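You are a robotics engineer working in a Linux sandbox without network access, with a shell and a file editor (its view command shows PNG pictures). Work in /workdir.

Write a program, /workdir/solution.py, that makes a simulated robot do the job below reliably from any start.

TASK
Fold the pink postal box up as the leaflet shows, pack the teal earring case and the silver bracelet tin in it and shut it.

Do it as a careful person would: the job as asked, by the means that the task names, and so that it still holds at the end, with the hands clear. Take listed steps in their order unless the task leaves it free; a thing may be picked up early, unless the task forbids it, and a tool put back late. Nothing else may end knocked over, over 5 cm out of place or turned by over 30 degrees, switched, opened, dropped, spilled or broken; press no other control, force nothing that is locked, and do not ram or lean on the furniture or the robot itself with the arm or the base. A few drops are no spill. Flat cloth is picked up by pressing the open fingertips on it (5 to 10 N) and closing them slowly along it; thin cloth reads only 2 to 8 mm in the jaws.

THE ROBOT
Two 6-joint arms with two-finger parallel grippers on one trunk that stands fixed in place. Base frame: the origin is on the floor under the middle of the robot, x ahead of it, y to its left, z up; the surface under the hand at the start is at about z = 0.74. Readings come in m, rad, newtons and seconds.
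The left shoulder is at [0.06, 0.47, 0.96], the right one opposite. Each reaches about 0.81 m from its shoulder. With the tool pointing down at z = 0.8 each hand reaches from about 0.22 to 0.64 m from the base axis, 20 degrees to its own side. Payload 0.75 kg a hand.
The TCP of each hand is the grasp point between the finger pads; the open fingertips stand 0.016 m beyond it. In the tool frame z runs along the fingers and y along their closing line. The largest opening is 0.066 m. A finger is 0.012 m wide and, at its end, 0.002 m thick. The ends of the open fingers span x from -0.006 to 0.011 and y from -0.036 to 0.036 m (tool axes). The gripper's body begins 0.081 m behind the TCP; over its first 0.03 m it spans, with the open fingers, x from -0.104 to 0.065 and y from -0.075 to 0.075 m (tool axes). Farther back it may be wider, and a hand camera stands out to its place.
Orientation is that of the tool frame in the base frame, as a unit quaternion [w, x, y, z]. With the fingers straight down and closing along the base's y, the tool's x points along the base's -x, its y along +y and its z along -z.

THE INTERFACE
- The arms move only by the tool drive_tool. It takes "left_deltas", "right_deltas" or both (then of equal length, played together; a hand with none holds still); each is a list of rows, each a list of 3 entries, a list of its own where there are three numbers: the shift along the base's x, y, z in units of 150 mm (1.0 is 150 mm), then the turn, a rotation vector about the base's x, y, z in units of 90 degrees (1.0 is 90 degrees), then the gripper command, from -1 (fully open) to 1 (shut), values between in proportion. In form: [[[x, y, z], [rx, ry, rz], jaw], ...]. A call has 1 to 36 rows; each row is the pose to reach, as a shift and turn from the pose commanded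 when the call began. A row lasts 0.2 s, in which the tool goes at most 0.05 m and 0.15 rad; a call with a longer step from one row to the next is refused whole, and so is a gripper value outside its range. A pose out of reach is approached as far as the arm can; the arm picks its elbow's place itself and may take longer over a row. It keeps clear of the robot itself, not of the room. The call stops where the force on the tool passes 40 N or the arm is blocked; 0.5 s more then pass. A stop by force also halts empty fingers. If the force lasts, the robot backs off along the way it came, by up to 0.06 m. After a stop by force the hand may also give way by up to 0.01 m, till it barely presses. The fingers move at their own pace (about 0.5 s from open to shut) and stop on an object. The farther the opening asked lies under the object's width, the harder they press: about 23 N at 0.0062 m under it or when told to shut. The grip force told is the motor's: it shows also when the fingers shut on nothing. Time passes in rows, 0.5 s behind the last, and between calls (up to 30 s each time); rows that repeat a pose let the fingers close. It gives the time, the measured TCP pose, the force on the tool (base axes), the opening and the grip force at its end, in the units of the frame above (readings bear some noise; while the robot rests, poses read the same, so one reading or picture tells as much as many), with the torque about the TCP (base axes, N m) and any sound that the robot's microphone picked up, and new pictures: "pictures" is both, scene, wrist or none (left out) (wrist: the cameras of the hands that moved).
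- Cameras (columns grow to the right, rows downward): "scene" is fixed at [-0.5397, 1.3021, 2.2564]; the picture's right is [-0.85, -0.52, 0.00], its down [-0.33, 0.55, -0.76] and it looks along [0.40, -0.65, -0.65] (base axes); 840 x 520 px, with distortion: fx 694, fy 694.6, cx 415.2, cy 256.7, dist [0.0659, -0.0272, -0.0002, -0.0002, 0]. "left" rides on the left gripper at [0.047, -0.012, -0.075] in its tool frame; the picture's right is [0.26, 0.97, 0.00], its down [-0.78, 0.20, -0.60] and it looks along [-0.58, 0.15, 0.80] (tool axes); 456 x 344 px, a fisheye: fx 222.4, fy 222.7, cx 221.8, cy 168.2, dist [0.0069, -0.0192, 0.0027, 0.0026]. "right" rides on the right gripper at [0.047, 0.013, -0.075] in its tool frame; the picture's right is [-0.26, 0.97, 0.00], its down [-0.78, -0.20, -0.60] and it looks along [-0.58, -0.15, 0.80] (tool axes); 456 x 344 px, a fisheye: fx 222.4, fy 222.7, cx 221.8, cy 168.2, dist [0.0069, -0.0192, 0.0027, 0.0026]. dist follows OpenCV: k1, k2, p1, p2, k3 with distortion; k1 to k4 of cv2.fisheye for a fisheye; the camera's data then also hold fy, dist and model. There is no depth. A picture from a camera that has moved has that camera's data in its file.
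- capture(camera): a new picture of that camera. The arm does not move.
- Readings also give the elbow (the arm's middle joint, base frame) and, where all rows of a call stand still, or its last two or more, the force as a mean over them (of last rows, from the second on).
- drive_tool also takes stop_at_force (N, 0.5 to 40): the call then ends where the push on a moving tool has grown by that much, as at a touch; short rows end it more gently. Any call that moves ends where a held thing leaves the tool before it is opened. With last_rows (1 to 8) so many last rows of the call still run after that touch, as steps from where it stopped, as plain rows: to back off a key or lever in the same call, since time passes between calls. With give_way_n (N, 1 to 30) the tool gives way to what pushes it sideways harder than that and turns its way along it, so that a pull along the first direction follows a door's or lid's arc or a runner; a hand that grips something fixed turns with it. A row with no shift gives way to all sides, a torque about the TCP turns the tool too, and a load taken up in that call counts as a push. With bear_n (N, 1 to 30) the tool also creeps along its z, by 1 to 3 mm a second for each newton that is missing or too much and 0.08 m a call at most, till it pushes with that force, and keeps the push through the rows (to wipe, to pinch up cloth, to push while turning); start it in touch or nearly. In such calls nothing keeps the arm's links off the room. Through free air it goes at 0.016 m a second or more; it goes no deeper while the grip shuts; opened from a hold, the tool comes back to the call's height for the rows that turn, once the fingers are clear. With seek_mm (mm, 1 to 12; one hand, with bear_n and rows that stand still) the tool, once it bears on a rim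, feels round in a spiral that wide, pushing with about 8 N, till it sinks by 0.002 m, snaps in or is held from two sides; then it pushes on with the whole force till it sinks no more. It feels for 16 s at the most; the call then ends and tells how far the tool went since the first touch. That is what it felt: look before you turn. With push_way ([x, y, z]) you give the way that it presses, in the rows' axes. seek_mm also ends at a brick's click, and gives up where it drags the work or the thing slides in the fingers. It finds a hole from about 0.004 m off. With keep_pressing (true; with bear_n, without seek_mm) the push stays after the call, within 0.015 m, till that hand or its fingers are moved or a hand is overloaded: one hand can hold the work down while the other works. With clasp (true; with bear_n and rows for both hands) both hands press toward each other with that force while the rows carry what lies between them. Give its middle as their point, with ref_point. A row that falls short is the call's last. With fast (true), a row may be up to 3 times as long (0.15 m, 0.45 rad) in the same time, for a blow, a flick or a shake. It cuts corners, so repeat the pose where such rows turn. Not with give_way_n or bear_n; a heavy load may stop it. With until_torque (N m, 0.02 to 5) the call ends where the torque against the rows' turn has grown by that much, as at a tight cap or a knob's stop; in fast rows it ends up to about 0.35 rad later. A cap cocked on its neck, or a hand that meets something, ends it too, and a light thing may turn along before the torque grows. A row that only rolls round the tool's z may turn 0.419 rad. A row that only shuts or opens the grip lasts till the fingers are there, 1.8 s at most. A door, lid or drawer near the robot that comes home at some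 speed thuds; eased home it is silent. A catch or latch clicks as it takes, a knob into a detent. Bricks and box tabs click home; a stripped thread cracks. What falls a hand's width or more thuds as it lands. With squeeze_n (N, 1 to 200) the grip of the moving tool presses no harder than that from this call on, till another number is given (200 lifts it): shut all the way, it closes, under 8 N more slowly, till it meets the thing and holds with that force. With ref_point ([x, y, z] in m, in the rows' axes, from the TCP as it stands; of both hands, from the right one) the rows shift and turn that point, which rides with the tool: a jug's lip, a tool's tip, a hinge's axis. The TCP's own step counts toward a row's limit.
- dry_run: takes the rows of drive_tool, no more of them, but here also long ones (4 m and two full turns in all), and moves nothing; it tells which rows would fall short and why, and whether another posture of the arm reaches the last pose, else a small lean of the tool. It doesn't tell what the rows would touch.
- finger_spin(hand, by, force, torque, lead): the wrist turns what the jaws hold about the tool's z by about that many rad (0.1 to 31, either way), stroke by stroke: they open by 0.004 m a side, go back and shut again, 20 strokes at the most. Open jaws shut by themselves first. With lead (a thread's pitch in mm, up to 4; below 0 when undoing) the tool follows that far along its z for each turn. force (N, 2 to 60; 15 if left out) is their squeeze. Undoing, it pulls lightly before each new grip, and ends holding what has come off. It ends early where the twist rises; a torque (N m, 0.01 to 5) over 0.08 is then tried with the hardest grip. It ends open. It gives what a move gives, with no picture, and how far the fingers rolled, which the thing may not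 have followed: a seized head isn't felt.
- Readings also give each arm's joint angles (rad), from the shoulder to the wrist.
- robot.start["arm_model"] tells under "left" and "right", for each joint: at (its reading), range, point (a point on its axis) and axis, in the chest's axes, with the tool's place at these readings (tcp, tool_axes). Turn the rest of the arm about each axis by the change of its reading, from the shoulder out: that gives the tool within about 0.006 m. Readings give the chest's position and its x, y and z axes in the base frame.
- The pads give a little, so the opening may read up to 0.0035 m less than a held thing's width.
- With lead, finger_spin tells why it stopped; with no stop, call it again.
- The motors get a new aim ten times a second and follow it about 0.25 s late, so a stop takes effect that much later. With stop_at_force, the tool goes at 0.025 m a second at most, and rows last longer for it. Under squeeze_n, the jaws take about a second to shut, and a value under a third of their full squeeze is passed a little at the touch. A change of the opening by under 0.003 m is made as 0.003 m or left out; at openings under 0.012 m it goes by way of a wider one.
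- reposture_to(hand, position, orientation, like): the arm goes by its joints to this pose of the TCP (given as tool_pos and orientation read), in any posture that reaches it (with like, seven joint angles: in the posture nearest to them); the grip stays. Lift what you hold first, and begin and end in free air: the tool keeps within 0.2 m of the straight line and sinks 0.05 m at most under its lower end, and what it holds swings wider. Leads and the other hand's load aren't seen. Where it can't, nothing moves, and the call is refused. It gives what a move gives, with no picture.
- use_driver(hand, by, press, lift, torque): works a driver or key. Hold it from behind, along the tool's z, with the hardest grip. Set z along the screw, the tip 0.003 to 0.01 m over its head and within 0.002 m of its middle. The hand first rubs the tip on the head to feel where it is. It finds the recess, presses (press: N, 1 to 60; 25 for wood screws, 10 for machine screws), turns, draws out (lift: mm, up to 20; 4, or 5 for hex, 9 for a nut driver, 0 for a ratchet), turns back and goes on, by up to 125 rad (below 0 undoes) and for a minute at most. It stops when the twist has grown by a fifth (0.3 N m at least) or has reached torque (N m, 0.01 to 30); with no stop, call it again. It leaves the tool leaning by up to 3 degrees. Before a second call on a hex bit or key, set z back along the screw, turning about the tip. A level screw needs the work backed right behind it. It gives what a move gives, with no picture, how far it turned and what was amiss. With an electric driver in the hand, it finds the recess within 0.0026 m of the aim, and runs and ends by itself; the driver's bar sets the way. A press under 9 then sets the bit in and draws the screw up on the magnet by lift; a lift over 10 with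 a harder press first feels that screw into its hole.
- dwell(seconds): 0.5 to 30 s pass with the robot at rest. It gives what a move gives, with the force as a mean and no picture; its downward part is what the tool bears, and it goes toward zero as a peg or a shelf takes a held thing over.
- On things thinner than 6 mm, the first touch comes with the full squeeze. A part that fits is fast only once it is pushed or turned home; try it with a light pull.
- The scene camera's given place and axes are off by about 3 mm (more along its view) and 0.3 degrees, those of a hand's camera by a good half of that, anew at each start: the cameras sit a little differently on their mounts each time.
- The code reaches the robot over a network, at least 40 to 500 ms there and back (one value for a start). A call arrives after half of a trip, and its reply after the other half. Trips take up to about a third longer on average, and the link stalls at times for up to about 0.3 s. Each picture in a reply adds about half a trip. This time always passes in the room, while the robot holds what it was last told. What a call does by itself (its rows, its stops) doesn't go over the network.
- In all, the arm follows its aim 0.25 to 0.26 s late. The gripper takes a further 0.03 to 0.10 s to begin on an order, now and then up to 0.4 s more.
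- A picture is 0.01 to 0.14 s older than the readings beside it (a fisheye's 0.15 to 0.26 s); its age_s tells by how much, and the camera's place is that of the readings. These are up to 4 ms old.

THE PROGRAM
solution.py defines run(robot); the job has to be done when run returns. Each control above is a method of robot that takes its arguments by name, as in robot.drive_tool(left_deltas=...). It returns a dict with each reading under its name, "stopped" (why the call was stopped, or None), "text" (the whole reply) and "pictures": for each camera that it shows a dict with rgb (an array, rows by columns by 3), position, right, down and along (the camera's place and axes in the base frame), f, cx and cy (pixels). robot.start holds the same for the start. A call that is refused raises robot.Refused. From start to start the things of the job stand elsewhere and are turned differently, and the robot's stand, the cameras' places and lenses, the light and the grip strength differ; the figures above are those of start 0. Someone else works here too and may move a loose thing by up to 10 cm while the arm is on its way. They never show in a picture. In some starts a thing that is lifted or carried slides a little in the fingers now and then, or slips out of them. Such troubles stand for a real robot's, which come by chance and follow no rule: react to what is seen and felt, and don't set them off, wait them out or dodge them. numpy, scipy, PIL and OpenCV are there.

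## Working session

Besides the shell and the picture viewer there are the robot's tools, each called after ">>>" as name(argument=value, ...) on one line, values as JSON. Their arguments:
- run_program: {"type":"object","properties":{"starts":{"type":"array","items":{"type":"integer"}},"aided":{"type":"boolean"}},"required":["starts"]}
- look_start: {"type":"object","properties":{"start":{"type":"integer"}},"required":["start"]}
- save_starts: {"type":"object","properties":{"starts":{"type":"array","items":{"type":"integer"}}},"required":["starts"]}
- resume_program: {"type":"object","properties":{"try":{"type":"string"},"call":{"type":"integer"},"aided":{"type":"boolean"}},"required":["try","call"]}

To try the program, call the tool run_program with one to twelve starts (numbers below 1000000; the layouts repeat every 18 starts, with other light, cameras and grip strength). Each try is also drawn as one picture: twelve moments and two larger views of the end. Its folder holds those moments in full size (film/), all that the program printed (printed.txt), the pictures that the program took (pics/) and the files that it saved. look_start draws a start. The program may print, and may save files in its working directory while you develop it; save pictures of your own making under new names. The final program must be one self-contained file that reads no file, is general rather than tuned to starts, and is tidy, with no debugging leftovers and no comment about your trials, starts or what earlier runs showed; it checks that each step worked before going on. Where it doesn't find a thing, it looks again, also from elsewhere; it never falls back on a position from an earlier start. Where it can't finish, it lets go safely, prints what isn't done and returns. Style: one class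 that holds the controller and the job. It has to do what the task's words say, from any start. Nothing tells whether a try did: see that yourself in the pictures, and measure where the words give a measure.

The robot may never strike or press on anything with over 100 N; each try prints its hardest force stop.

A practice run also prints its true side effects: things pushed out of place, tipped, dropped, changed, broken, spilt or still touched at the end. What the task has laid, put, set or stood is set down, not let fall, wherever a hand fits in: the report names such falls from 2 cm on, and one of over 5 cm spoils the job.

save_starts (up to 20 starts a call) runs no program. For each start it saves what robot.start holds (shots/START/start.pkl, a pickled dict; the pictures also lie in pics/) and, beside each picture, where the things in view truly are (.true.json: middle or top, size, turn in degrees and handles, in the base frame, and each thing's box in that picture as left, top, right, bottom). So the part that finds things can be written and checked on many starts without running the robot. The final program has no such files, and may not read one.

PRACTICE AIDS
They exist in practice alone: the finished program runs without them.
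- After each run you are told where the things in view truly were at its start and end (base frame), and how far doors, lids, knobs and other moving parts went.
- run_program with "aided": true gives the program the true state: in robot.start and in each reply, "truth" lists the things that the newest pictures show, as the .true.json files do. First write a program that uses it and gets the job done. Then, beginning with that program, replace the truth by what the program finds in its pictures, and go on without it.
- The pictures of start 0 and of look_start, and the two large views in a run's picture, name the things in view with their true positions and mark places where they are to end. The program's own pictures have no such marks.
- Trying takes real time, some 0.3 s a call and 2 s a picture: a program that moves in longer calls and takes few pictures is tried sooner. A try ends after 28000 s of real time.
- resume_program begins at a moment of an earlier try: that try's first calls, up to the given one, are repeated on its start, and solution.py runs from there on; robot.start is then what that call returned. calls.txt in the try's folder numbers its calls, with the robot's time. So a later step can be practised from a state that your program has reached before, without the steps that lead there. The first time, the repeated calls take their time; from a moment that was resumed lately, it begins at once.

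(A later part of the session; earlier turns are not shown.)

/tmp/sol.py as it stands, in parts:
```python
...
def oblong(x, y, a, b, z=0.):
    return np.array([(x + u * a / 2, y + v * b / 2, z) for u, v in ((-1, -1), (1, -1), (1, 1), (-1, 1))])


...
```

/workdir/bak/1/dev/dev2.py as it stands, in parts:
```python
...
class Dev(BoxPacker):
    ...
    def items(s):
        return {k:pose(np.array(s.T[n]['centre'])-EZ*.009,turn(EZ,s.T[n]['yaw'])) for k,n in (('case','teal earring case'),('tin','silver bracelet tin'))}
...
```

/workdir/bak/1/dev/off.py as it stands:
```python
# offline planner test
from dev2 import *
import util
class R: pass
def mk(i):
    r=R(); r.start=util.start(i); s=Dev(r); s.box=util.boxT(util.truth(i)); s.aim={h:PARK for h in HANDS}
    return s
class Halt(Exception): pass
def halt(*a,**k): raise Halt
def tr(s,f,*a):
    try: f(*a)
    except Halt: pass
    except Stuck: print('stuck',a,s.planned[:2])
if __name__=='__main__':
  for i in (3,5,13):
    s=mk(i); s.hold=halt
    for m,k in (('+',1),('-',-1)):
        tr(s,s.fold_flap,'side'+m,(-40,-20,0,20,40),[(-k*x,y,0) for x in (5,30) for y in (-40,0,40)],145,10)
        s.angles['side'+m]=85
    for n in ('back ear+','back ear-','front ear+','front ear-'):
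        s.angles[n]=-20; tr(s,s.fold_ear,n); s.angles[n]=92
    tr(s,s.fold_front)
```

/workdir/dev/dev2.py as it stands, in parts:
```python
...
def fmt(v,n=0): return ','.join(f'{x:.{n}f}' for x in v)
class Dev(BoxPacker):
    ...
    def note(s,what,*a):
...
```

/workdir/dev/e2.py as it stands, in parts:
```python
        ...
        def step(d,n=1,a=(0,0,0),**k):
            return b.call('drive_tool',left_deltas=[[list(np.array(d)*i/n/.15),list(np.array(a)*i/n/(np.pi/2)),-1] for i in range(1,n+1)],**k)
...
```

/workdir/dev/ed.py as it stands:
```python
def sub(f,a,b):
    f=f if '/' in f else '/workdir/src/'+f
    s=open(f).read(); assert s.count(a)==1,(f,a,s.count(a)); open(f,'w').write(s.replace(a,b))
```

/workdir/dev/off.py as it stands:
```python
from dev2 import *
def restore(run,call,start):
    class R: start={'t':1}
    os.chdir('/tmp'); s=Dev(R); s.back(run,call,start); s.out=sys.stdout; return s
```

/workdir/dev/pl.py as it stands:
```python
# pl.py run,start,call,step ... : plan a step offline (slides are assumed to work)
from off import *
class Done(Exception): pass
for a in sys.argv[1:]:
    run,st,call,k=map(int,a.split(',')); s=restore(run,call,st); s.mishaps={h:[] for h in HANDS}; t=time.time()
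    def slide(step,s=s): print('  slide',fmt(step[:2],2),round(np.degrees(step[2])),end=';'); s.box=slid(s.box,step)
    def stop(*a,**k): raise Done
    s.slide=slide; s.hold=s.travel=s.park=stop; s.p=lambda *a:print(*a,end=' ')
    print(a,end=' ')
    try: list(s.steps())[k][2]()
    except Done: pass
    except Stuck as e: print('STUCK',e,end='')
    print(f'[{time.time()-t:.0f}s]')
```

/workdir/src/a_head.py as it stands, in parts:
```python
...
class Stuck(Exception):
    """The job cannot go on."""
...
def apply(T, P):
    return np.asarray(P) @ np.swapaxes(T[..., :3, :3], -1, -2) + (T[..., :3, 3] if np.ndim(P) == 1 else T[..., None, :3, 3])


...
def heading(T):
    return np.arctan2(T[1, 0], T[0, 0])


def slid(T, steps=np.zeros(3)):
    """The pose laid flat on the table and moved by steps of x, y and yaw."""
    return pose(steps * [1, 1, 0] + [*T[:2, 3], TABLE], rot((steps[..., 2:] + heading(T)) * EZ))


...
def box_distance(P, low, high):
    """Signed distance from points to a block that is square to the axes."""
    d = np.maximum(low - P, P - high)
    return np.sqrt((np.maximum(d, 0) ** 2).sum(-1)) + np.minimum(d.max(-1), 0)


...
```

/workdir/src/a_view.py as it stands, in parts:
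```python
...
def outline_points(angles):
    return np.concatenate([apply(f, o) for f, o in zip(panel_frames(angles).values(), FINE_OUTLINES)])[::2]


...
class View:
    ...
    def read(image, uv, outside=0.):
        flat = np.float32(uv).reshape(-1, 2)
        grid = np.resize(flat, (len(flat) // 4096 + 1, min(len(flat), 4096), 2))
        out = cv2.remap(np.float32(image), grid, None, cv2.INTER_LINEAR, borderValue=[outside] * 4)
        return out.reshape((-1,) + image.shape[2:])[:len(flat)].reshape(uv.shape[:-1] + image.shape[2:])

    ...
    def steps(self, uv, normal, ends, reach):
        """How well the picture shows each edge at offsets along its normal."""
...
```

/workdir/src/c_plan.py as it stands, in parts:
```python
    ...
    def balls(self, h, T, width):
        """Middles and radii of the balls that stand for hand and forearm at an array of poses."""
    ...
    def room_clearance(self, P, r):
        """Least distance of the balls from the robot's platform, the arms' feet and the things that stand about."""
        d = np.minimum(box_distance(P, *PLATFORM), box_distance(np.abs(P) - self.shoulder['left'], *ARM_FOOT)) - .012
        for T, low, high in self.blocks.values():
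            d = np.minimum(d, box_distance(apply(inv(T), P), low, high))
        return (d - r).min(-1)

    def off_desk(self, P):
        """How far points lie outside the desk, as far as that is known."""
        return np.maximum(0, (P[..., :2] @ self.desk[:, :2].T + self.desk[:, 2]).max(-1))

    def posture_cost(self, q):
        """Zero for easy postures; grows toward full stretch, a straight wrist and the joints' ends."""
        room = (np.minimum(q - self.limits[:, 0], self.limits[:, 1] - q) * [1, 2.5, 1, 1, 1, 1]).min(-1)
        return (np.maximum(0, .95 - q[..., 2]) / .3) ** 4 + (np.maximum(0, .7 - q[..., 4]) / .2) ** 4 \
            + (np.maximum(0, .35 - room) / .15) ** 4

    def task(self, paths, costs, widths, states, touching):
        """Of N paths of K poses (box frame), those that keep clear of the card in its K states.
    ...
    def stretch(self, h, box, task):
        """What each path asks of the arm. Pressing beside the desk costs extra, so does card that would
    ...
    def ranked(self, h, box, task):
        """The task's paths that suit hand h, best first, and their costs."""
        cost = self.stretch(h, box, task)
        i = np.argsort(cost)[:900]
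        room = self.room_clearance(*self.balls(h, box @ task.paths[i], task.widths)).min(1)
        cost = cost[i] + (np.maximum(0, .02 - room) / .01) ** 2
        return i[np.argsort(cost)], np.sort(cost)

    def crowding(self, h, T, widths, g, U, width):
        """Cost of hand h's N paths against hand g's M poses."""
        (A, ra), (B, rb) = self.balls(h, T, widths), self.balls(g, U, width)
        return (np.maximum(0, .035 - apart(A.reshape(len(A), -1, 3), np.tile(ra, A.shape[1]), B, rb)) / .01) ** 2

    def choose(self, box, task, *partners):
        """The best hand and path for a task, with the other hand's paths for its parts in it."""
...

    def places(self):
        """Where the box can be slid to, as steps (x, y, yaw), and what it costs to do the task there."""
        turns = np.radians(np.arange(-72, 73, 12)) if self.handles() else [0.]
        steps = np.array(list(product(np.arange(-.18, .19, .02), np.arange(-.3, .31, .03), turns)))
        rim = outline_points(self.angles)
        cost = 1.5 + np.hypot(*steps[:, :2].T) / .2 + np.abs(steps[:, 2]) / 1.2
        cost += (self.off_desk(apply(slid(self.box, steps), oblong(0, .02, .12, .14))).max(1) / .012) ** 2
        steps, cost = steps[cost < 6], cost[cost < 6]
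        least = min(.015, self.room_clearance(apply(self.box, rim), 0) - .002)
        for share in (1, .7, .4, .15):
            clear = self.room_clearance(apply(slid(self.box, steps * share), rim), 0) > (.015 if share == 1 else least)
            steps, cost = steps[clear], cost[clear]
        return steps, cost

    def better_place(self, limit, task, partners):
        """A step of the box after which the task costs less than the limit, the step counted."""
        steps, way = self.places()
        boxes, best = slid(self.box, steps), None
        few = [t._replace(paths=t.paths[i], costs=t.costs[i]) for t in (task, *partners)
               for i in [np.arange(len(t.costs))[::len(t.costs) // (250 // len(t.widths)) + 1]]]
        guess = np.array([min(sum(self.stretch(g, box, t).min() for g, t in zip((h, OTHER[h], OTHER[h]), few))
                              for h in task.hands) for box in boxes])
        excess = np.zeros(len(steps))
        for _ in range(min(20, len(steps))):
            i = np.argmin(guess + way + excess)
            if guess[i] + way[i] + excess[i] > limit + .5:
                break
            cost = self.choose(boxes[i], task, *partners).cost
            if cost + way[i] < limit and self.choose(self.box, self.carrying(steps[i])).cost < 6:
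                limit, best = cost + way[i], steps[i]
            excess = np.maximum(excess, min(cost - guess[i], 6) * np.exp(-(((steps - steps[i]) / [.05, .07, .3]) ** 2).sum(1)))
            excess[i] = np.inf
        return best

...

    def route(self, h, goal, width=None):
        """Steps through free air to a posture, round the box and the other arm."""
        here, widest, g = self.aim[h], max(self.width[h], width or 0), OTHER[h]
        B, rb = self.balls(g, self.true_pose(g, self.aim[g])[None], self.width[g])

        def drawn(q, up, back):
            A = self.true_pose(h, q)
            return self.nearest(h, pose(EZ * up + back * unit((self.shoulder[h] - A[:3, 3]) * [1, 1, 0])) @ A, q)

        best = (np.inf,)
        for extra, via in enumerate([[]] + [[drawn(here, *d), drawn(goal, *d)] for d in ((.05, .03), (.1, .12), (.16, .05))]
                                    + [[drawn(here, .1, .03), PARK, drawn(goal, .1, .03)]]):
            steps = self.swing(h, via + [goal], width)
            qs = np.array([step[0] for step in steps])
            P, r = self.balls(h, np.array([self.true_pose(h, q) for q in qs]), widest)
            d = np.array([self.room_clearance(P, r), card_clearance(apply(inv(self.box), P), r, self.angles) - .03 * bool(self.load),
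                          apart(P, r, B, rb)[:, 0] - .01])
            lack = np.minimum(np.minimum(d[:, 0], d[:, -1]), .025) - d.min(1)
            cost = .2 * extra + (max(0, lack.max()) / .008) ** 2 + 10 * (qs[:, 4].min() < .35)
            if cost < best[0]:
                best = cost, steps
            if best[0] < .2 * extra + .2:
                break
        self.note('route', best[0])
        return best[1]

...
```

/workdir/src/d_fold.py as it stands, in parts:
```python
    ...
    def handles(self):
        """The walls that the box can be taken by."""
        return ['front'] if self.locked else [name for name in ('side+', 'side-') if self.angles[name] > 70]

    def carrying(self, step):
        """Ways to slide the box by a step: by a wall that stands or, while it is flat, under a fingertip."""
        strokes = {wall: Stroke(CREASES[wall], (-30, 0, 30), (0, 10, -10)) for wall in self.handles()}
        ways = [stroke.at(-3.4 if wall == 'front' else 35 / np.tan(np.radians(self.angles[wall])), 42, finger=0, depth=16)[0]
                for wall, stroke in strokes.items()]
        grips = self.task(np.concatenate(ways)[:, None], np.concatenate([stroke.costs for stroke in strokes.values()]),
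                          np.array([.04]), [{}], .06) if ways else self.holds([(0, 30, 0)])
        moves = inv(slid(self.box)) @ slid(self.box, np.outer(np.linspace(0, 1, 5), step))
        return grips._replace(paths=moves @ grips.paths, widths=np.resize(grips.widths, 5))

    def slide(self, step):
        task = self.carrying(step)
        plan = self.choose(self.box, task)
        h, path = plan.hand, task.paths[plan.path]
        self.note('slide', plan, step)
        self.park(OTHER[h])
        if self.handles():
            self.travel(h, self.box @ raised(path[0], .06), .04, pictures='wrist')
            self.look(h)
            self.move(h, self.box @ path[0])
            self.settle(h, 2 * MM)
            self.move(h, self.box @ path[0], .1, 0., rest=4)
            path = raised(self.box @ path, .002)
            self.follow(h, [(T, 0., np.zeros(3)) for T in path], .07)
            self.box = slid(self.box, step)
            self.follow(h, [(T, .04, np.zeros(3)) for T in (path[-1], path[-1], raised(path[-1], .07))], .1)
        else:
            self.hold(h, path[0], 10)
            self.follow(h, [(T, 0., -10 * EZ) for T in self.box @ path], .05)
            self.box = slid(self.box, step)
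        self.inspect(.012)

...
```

```bash
cd /workdir && cat > dev/pb.py <<'EOF'
# pb.py run,start,call,step : cost breakdown over places
from off import *
class Done(Exception): pass
run,st,call,k=map(int,sys.argv[1].split(',')); s=restore(run,call,st); s.mishaps={h:[] for h in HANDS}; got=[]
def arrange(*a): got.extend(a); raise Done
s.arrange=arrange
try: list(s.steps())[k][2]()
except Done: pass
task,*partners=got
def brk(box):
    p=s.choose(box,task,*partners); h=p.hand; g=OTHER[h]
    def parts(h,t,i):
        T=box@t.paths[i:i+1]; room=s.room_clearance(*s.balls(h,T,t.widths)).min()
        return f'own {t.costs[i]:.1f} post {s.posture_cost(s.ik(h,T)).max():.1f} room {(max(0,.02-room)/.01)**2:.1f} tot {s.stretch(h,box,t)[i]:.1f}'
    return f'{p.cost:.1f} {h[0]} at {fmt(box[:2,3],2)},{np.degrees(heading(box))%360:.0f} | '+parts(h,task,p.path)+''.join(' | '+parts(g,t,i)+f' cr {s.crowding(h,box@task.paths[p.path][None],task.widths,g,box@t.paths[i,-1][None],t.widths[-1])[0,0]:.1f}' for t,i in zip(partners,p.others))
print('now',brk(s.box)); steps,way=s.places(); print(len(steps))
rng=np.random.default_rng(0); boxes=slid(s.box,steps)
few=[t._replace(paths=t.paths[i],costs=t.costs[i]) for t in got for i in [np.arange(len(t.costs))[::len(t.costs)//(250//len(t.widths))+1]]]
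guess=np.array([min(sum(s.stretch(g,box,t).min() for g,t in zip((h,OTHER[h],OTHER[h]),few)) for h in task.hands) for box in boxes])
idx=np.argsort(guess)[:240:4]; c=np.array([s.choose(boxes[i],*got).cost for i in idx])
for i in idx[np.argsort(c)[:6]]: print(f'way {way[i]:.1f} guess {guess[i]:.1f}',brk(boxes[i]))
EOF
cd dev; python3 pb.py 89,30,220,7; python3 pb.py 89,22,246,7
```

```text
now 30.3 l at 0.37,0.05,156 | own 0.3 post 2.4 room 27.6 tot 2.7
433
way 2.3 guess 0.4 3.1 l at 0.43,-0.07,144 | own 0.3 post 0.0 room 0.1 tot 0.3 | own 1.7 post 0.0 room 0.0 tot 1.7 cr 0.0 | own 1.0 post 0.0 room 0.0 tot 1.0 cr 0.0
way 3.5 guess 0.3 4.2 l at 0.35,-0.01,192 | own 0.3 post 0.0 room 0.0 tot 0.3 | own 2.1 post 0.0 room 0.0 tot 2.1 cr 0.0 | own 0.4 post 0.0 room 0.0 tot 0.4 cr 1.4
way 2.3 guess 0.3 4.3 l at 0.35,0.05,204 | own 0.2 post 0.0 room 0.8 tot 0.2 | own 2.0 post 0.0 room 0.0 tot 2.0 cr 0.1 | own 1.0 post 0.0 room 0.2 tot 1.0 cr 0.0
way 2.4 guess 0.2 6.3 l at 0.37,-0.01,180 | own 0.2 post 0.1 room 0.2 tot 0.4 | own 3.1 post 0.1 room 0.0 tot 3.2 cr 0.0 | own 0.4 post 0.3 room 0.0 tot 0.7 cr 1.9
way 4.1 guess 1.2 6.4 l at 0.35,-0.01,120 | own 0.3 post 0.8 room 0.1 tot 1.1 | own 2.9 post 0.2 room 0.6 tot 3.1 cr 0.7 | own 0.6 post 0.0 room 0.0 tot 0.6 cr 0.0
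way 2.2 guess 0.7 7.3 l at 0.45,-0.07,156 | own 0.3 post 0.3 room 0.0 tot 0.6 | own 1.8 post 0.0 room 0.0 tot 1.8 cr 0.3 | own 1.6 post 0.0 room 1.1 tot 1.6 cr 1.8
now 13.3 l at 0.39,0.05,166 | own 0.2 post 0.0 room 5.9 tot 0.2 | own 2.1 post 2.6 room 0.0 tot 4.7 cr 1.3 | own 0.4 post 0.0 room 0.0 tot 0.4 cr 0.8
341
way 2.5 guess 0.2 6.2 l at 0.41,0.02,166 | own 0.1 post 0.3 room 1.5 tot 0.4 | own 2.6 post 0.1 room 0.0 tot 2.7 cr 0.3 | own 0.6 post 0.0 room 0.6 tot 0.7 cr 0.2
way 4.1 guess 0.3 6.7 l at 0.37,0.05,166 | own 0.2 post 0.0 room 3.6 tot 0.2 | own 2.1 post 0.0 room 0.0 tot 2.1 cr 0.4 | own 0.4 post 0.0 room 0.0 tot 0.4 cr 0.0
way 6.0 guess 0.9 6.9 l at 0.33,0.08,118 | own 0.2 post 0.4 room 1.4 tot 0.6 | own 4.1 post 0.3 room 0.0 tot 4.4 cr 0.2 | own 0.2 post 0.0 room 0.0 tot 0.2 cr 0.1
way 2.5 guess 1.5 8.3 l at 0.35,0.14,202 | own 0.2 post 0.0 room 1.8 tot 0.2 | own 2.3 post 0.0 room 0.0 tot 2.3 cr 0.0 | own 1.0 post 0.5 room 0.1 tot 1.5 cr 2.4
way 3.7 guess 5.3 9.7 l at 0.37,0.05,118 | own 0.3 post 2.7 room 2.4 tot 3.1 | own 4.1 post 0.0 room 0.0 tot 4.1 cr 0.0 | own 0.2 post 0.0 room 0.0 tot 0.2 cr 0.0
way 2.4 guess 0.3 11.8 l at 0.37,0.05,142 | own 0.2 post 0.0 room 3.3 tot 0.2 | own 2.7 post 0.3 room 0.0 tot 3.1 cr 2.5 | own 1.0 post 0.5 room 0.0 tot 1.5 cr 1.4
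```

```bash
cd /workdir && cat > /tmp/x.py <<'EOF'
from ed import sub
sub('c_plan.py','''        steps, way = self.places()
        boxes, best = slid(self.box, steps), None
        few = [t._replace(paths=t.paths[i], costs=t.costs[i]) for t in (task, *partners)
               for i in [np.arange(len(t.costs))[::len(t.costs) // (250 // len(t.widths)) + 1]]]
        guess = np.array([min(sum(self.stretch(g, box, t).min() for g, t in zip((h, OTHER[h], OTHER[h]), few))
                              for h in task.hands) for box in boxes])
        excess = np.zeros(len(steps))
''','''        few = [t._replace(paths=t.paths[i], costs=t.costs[i]) for t in (task, *partners)
               for i in [np.arange(len(t.costs))[::len(t.costs) // (250 // len(t.widths)) + 1]]]

        def roughly(costs):
            return np.array([min(sum(costs(g, box, t).min() for g, t in zip((h, OTHER[h], OTHER[h]), few)) for h in task.hands)
                             for box in slid(self.box, steps)])

        steps, way = self.places()
        likely = np.argsort(roughly(self.stretch) + way)[:300]
        steps, way = steps[likely], way[likely]
        boxes, guess, excess, best = slid(self.box, steps), roughly(lambda *args: self.ranked(*args)[1]), np.zeros(len(steps)), None
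''')
sub('c_plan.py','range(min(20, len(steps)))','range(min(24, len(steps)))')
EOF
PYTHONPATH=dev python3 /tmp/x.py; cd dev; python3 pl.py 89,30,45,1 89,30,220,7 89,22,246,7 89,22,225,6 89,28,214,7 89,24,92,2 87,31,45,1 89,22,371,10 89,22,473,14 89,22,429,12 2>&1 | cut -c1-220
```

```text
89,30,45,1   slide 0.08,-0.09 -72;plan left 3.3 at 0.39,0.07,177   stroke -40,3,-45,1 hold -29,-8 z 0.1,-0.6,-0.8 [24s]
89,30,220,7   slide 0.06,-0.12 -12;plan left 3.1 at 0.43,-0.07,144   stroke 30,0,20,1 hold 23,30 z 0.4,-0.7,-0.6 [15s]
89,22,246,7   slide 0.02,-0.03 -12;plan left 6.3 at 0.41,0.02,154   stroke 30,0,20,1 hold 20,34 z 0.3,-0.6,-0.7 [28s]
89,22,225,6 plan left 0.0 at 0.39,0.05,166   stroke 0,10,0,1 hold 0,25 z 0.0,-0.2,-1.0 [0s]
89,28,214,7   slide -0.04,-0.00 12;plan left 4.1 at 0.35,0.08,179   stroke -30,0,-20,1 hold 24,37 z 0.3,-0.6,-0.7 [12s]
89,24,92,2   slide 0.04,-0.09 -12;plan left 1.1 at 0.40,0.04,139   stroke 0,0,16,1 hold -24,31 z 0.4,0.0,-0.9 [8s]
87,31,45,1   slide 0.04,0.03 -12;plan right 8.5 at 0.35,0.16,218   stroke 40,17,45,1 hold -64,-23 z -0.2,-0.1,-1.0 [13s]
89,22,371,10 plan right 3.0 at 0.31,0.11,212   stroke -15,17,-15,-1 hold -29,135 z 0.3,0.2,-0.9 [9s]
89,22,473,14 plan right 0.5 at 0.33,0.09,210 shut #473 right [ 0.  0.  0. -1.] [  0.   0. -30.   1.] [0s]
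89,22,429,12 [0s]
```

```bash
cd /workdir/dev && python3 - <<'EOF'
import re
s=open('pb.py').read()
s=s.replace("def arrange(*a)","if len(sys.argv)>2: s.box=slid(s.box,np.array(eval(sys.argv[2]))*[1,1,np.pi/180])\ndef arrange(*a)").replace("print(f'way","print(fmt(steps[i],2),f'carry {s.choose(s.box,s.carrying(steps[i])).cost:.1f} way")
open('pb.py','w').write(s)
EOF
python3 pb.py 87,31,45,1 | cut -c1-200; python3 pb.py 87,31,45,1 0.04,0.03,-12 | cut -c1-200
```

```text
now 27.4 r at 0.31,0.13,230 | own 1.6 post 0.0 room 0.0 tot 20.8 | own 0.0 post 0.0 room 0.0 tot 0.0 cr 0.2
550
0.04,0.06,-0.42 carry 0.0 way 2.2 guess 4.2 7.8 r at 0.35,0.19,206 | own 1.6 post 1.4 room 0.1 tot 3.0 | own 0.0 post 0.0 room 0.0 tot 0.0 cr 0.0
0.02,0.06,-0.42 carry 0.0 way 2.2 guess 7.4 14.9 r at 0.33,0.19,206 | own 1.2 post 0.3 room 2.2 tot 7.3 | own 0.0 post 0.0 room 0.0 tot 0.0 cr 0.1
0.02,0.03,0.00 carry 0.0 way 1.7 guess 19.1 24.1 r at 0.33,0.16,230 | own 0.7 post 8.8 room 0.0 tot 15.2 | own 0.0 post 0.0 room 0.0 tot 0.0 cr 3.2
-0.02,0.03,0.42 carry 0.0 way 2.0 guess 30.8 25.3 l at 0.29,0.16,254 | own 0.1 post 0.0 room 0.0 tot 25.3
0.02,0.06,-0.21 carry 0.0 way 2.0 guess 21.2 25.5 r at 0.33,0.19,218 | own 1.0 post 11.5 room 0.0 tot 18.3 | own 0.0 post 0.0 room 0.0 tot 0.0 cr 3.9
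0.02,0.06,-0.84 carry 0.0 way 2.5 guess 1.4 27.8 l at 0.33,0.19,182 | own 0.7 post 0.0 room 27.1 tot 0.7
now 8.5 r at 0.35,0.16,218 | own 1.6 post 0.5 room 0.0 tot 2.8 | own 0.0 post 0.0 room 0.0 tot 0.0 cr 2.4
543
-0.00,-0.00,0.00 carry 0.0 way 1.5 guess 2.1 8.5 r at 0.35,0.16,218 | own 1.6 post 0.5 room 0.0 tot 2.8 | own 0.0 post 0.0 room 0.0 tot 0.0 cr 2.4
-0.04,-0.00,0.21 carry 0.0 way 1.9 guess 20.6 20.4 r at 0.31,0.16,230 | own 0.7 post 0.4 room 0.0 tot 20.4
-0.04,-0.00,0.00 carry 0.0 way 1.7 guess 17.2 22.7 r at 0.31,0.16,218 | own 1.2 post 0.1 room 0.0 tot 17.3 | own 0.0 post 0.0 room 0.0 tot 0.0 cr 2.3
-0.02,0.30,-0.84 carry 0.8 way 3.7 guess 613.6 23.0 l at 0.33,0.46,170 | own 0.7 post 2.0 room 19.8 tot 3.2
-0.04,0.03,-0.21 carry 0.0 way 1.9 guess 8.8 23.2 r at 0.31,0.19,206 | own 1.8 post 2.7 room 6.7 tot 11.2 | own 0.0 post 0.0 room 0.0 tot 0.0 cr 0.0
-0.06,-0.03,0.21 carry 0.0 way 2.0 guess 33.8 34.3 r at 0.29,0.13,230 | own 0.7 post 0.0 room 0.0 tot 34.3
```

```bash
cd /workdir/dev && python3 - <<'EOF'
from off import *
s=restore(87,45,31); rim=outline_points(s.angles)
def cl(B): 
    P=apply(B,rim); out={'plat':(box_distance(P,*PLATFORM)-.012).min()}
    for k,(T,lo,hi) in s.blocks.items(): out[k]=box_distance(apply(inv(T),P),lo,hi).min()
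    return ' '.join(f'{k[:4]} {v*1e3:.0f}' for k,v in out.items())+f' desk {s.off_desk(apply(B,oblong(0,.02,.12,.14))).max()*1e3:.0f}'
for first in ((0,0,0),(.04,.03,-12)):
    B=slid(s.box,np.array(first)*[1,1,np.pi/180]); step=np.array([.06,-.03,-84])-first
    for t in (0,.15,.4,.7,1): print(t,cl(slid(B,t*step*[1,1,np.pi/180])))
EOF
```

```text
0 plat 32 pad 18 leaf 70 desk 0
0.15 plat 32 pad 0 leaf 105 desk 0
0.4 plat 32 pad 28 leaf 97 desk 0
0.7 plat 34 pad 59 leaf 48 desk 0
1 plat 32 pad 124 leaf 22 desk 0
0 plat 32 pad 16 leaf 58 desk 0
0.15 plat 32 pad -2 leaf 79 desk 0
0.4 plat 38 pad 24 leaf 60 desk 0
0.7 plat 34 pad 63 leaf 29 desk 0
1 plat 32 pad 124 leaf 22 desk 0
```

```bash
cd /workdir && cat > /tmp/x.py <<'EOF'
from ed import sub
import re
p='/workdir/src/c_plan.py'; s=open(p).read()
a=s.index('    def places(self):'); b=s.index('    def route(self')
s=s[:a]+'''    def overhang(self, boxes):
        return self.off_desk(apply(boxes, oblong(0, .02, .12, .14))).max(1)

    def places(self):
        """Where the box has room, as steps (x, y, yaw), and what it costs to slide it there."""
        turns = np.radians(np.arange(-96, 97, 12)) if self.handles() else [0.]
        steps = np.array(list(product(np.arange(-.18, .19, .02), np.arange(-.3, .31, .03), turns)))
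        boxes = slid(self.box, steps)
        cost = 1.5 + np.hypot(*steps[:, :2].T) / .2 + np.abs(steps[:, 2]) / 1.2 + (self.overhang(boxes) / .012) ** 2
        fair = cost < 6
        fair[fair] = self.room_clearance(apply(boxes[fair], outline_points(self.angles)), 0) > .015
        return steps[fair], cost[fair]

    def way(self, step):
        """Poses through which the box gets to a step, on a bow if the straight way is blocked."""
        t, rim = np.linspace(0, 1, 9)[:, None], outline_points(self.angles)
        least = min(.015, self.room_clearance(apply(self.box, rim), 0) - .002)
        for bow in [0] + [size * direction for size in (.025, .05) for direction in CIRCLE[::3]]:
            boxes = slid(self.box, t * step + 4 * t * (1 - t) * bow)
            if self.room_clearance(apply(boxes, rim), 0).min() > least and self.overhang(boxes[1:]).max() < .03:
                return boxes
        return None

    def better_place(self, limit, task, partners):
        """The way to a place where the task costs less than the limit, the way counted."""
        few = [t._replace(paths=t.paths[i], costs=t.costs[i]) for t in (task, *partners)
               for i in [np.arange(len(t.costs))[::len(t.costs) // (250 // len(t.widths)) + 1]]]

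        def roughly(costs, step):
            return min(sum(costs(g, slid(self.box, step), t).min() for g, t in zip((h, OTHER[h], OTHER[h]), few)) for h in task.hands)

        steps, toll = self.places()
        guess = toll + [roughly(self.stretch, step) for step in steps]
        ways = {i: self.way(steps[i]) for i in np.argsort(guess)[:300] if guess[i] < limit + .5}
        likely = [i for i, way in ways.items() if way is not None]
        guess = toll[likely] + [roughly(lambda *args: self.ranked(*args)[1], steps[i]) for i in likely]
        excess, best = np.zeros(len(likely)), None
        for _ in range(min(24, len(likely))):
            k = np.argmin(guess + excess)
            if guess[k] + excess[k] > limit + .5:
                break
            i = likely[k]
            cost = toll[i] + self.choose(ways[i][-1], task, *partners).cost
            if cost < limit and self.choose(self.box, self.carrying(ways[i])).cost < 6:
                limit, best = cost, ways[i]
            excess = np.maximum(excess, min(cost - guess[k], 6) * np.exp(-(((steps[likely] - steps[i]) / [.05, .07, .3]) ** 2).sum(1)))
            excess[k] = np.inf
        return best

    def arrange(self, task, *partners):
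        """Plan a task; first slide the box to where the hands get at it well."""
        plan = self.choose(self.box, task, *partners)
        for _ in range(4):
            way = self.better_place(min(plan.cost, 14), task, partners) if plan.cost > max(3, 1 + 2 * len(partners)) else None
            if way is None:
                break
            self.slide(way)
            plan = self.choose(self.box, task, *partners)
        self.note('plan', plan)
        if plan.cost > 12:
            raise Stuck('no way for the hands to get at the box')
        return plan

'''+s[b:]
open(p,'w').write(s)
sub('d_fold.py','''    def carrying(self, step):
        """Ways to slide the box by a step: by a wall''','''    def carrying(self, way):
        """The task of sliding the box along a way: by a wall''')
sub('d_fold.py','''        moves = inv(slid(self.box)) @ slid(self.box, np.outer(np.linspace(0, 1, 5), step))
        return grips._replace(paths=moves @ grips.paths, widths=np.resize(grips.widths, 5))

    def slide(self, step):
        task = self.carrying(step)''','''        return grips._replace(paths=inv(way[0]) @ way @ grips.paths, widths=np.resize(grips.widths, len(way)))

    def slide(self, way):
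        task = self.carrying(way)''')
sub('d_fold.py',"self.note('slide', plan, step)","self.note('slide', plan, gap(way[-1], way[0])[[0, 1, 5]])")
sub('d_fold.py','''            self.box = slid(self.box, step)
            self.follow''','''            self.box = way[-1]
            self.follow''')
sub('d_fold.py','''            self.box = slid(self.box, step)
''','''            self.box = way[-1]
''')
sub('/workdir/dev/pl.py',"def slide(step,s=s): print('  slide',fmt(step[:2],2),round(np.degrees(step[2])),end=';'); s.box=slid(s.box,step)","def slide(way,s=s): step=gap(way[-1],way[0])[[0,1,5]]; print('  slide',fmt(step[:2],2),round(np.degrees(step[2])),'bow',fmt((way[4]-(way[0]+way[-1])/2)[:2,3],2),end=';'); s.box=way[-1]")
sub('/workdir/dev/pb.py','s.carrying(steps[i])).cost:.1f','s.carrying(slid(s.box,np.linspace(0,1,9)[:,None]*steps[i]))).cost:.1f')
EOF
PYTHONPATH=dev python3 /tmp/x.py; cd dev; python3 pl.py 89,30,45,1 89,30,220,7 89,22,246,7 89,28,214,7 89,24,92,2 87,31,45,1 89,22,371,10 89,22,24,0 89,22,53,1 2>&1 | cut -c1-220
```

```text
89,30,45,1   slide 0.04,-0.06 -96 bow -0.03,0.00;plan left 2.0 at 0.35,0.10,153   stroke -20,10,-45,1 hold -57,11 z -0.1,-0.4,-0.9 [13s]
89,30,220,7   slide 0.06,-0.12 -12 bow 0.00,-0.00;plan left 3.1 at 0.43,-0.07,144   stroke 30,0,20,1 hold 23,30 z 0.4,-0.7,-0.6 [15s]
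89,22,246,7   slide 0.02,-0.03 -12 bow 0.00,0.00;plan left 6.3 at 0.41,0.02,154   stroke 30,0,20,1 hold 20,34 z 0.3,-0.6,-0.7 [19s]
89,28,214,7   slide -0.04,-0.00 12 bow 0.00,0.00;plan left 4.1 at 0.35,0.08,179   stroke -30,0,-20,1 hold 24,37 z 0.3,-0.6,-0.7 [8s]
89,24,92,2   slide 0.02,-0.00 -96 bow 0.03,0.00;plan left 0.2 at 0.38,0.13,55   stroke 0,0,8,-1 hold -25,-29 z 0.4,0.1,-0.9 [9s]
87,31,45,1   slide 0.06,-0.03 -84 bow 0.00,0.05;plan left 2.0 at 0.37,0.10,146   stroke 0,10,-45,1 hold -57,31 z -0.1,-0.4,-0.9 [9s]
89,22,371,10 plan right 3.0 at 0.31,0.11,212   stroke -15,17,-15,-1 hold -29,135 z 0.3,0.2,-0.9 [8s]
89,22,24,0 plan left 1.7 at 0.32,0.15,199   stroke 0,10,15,-1 hold 56,33 z 0.1,-0.7,-0.7 [1s]
89,22,53,1   slide 0.04,-0.00 -84 bow 0.00,0.00;plan left 1.5 at 0.36,0.15,116   stroke 20,10,-30,1 hold -63,36 z -0.1,-0.7,-0.7 [12s]
```

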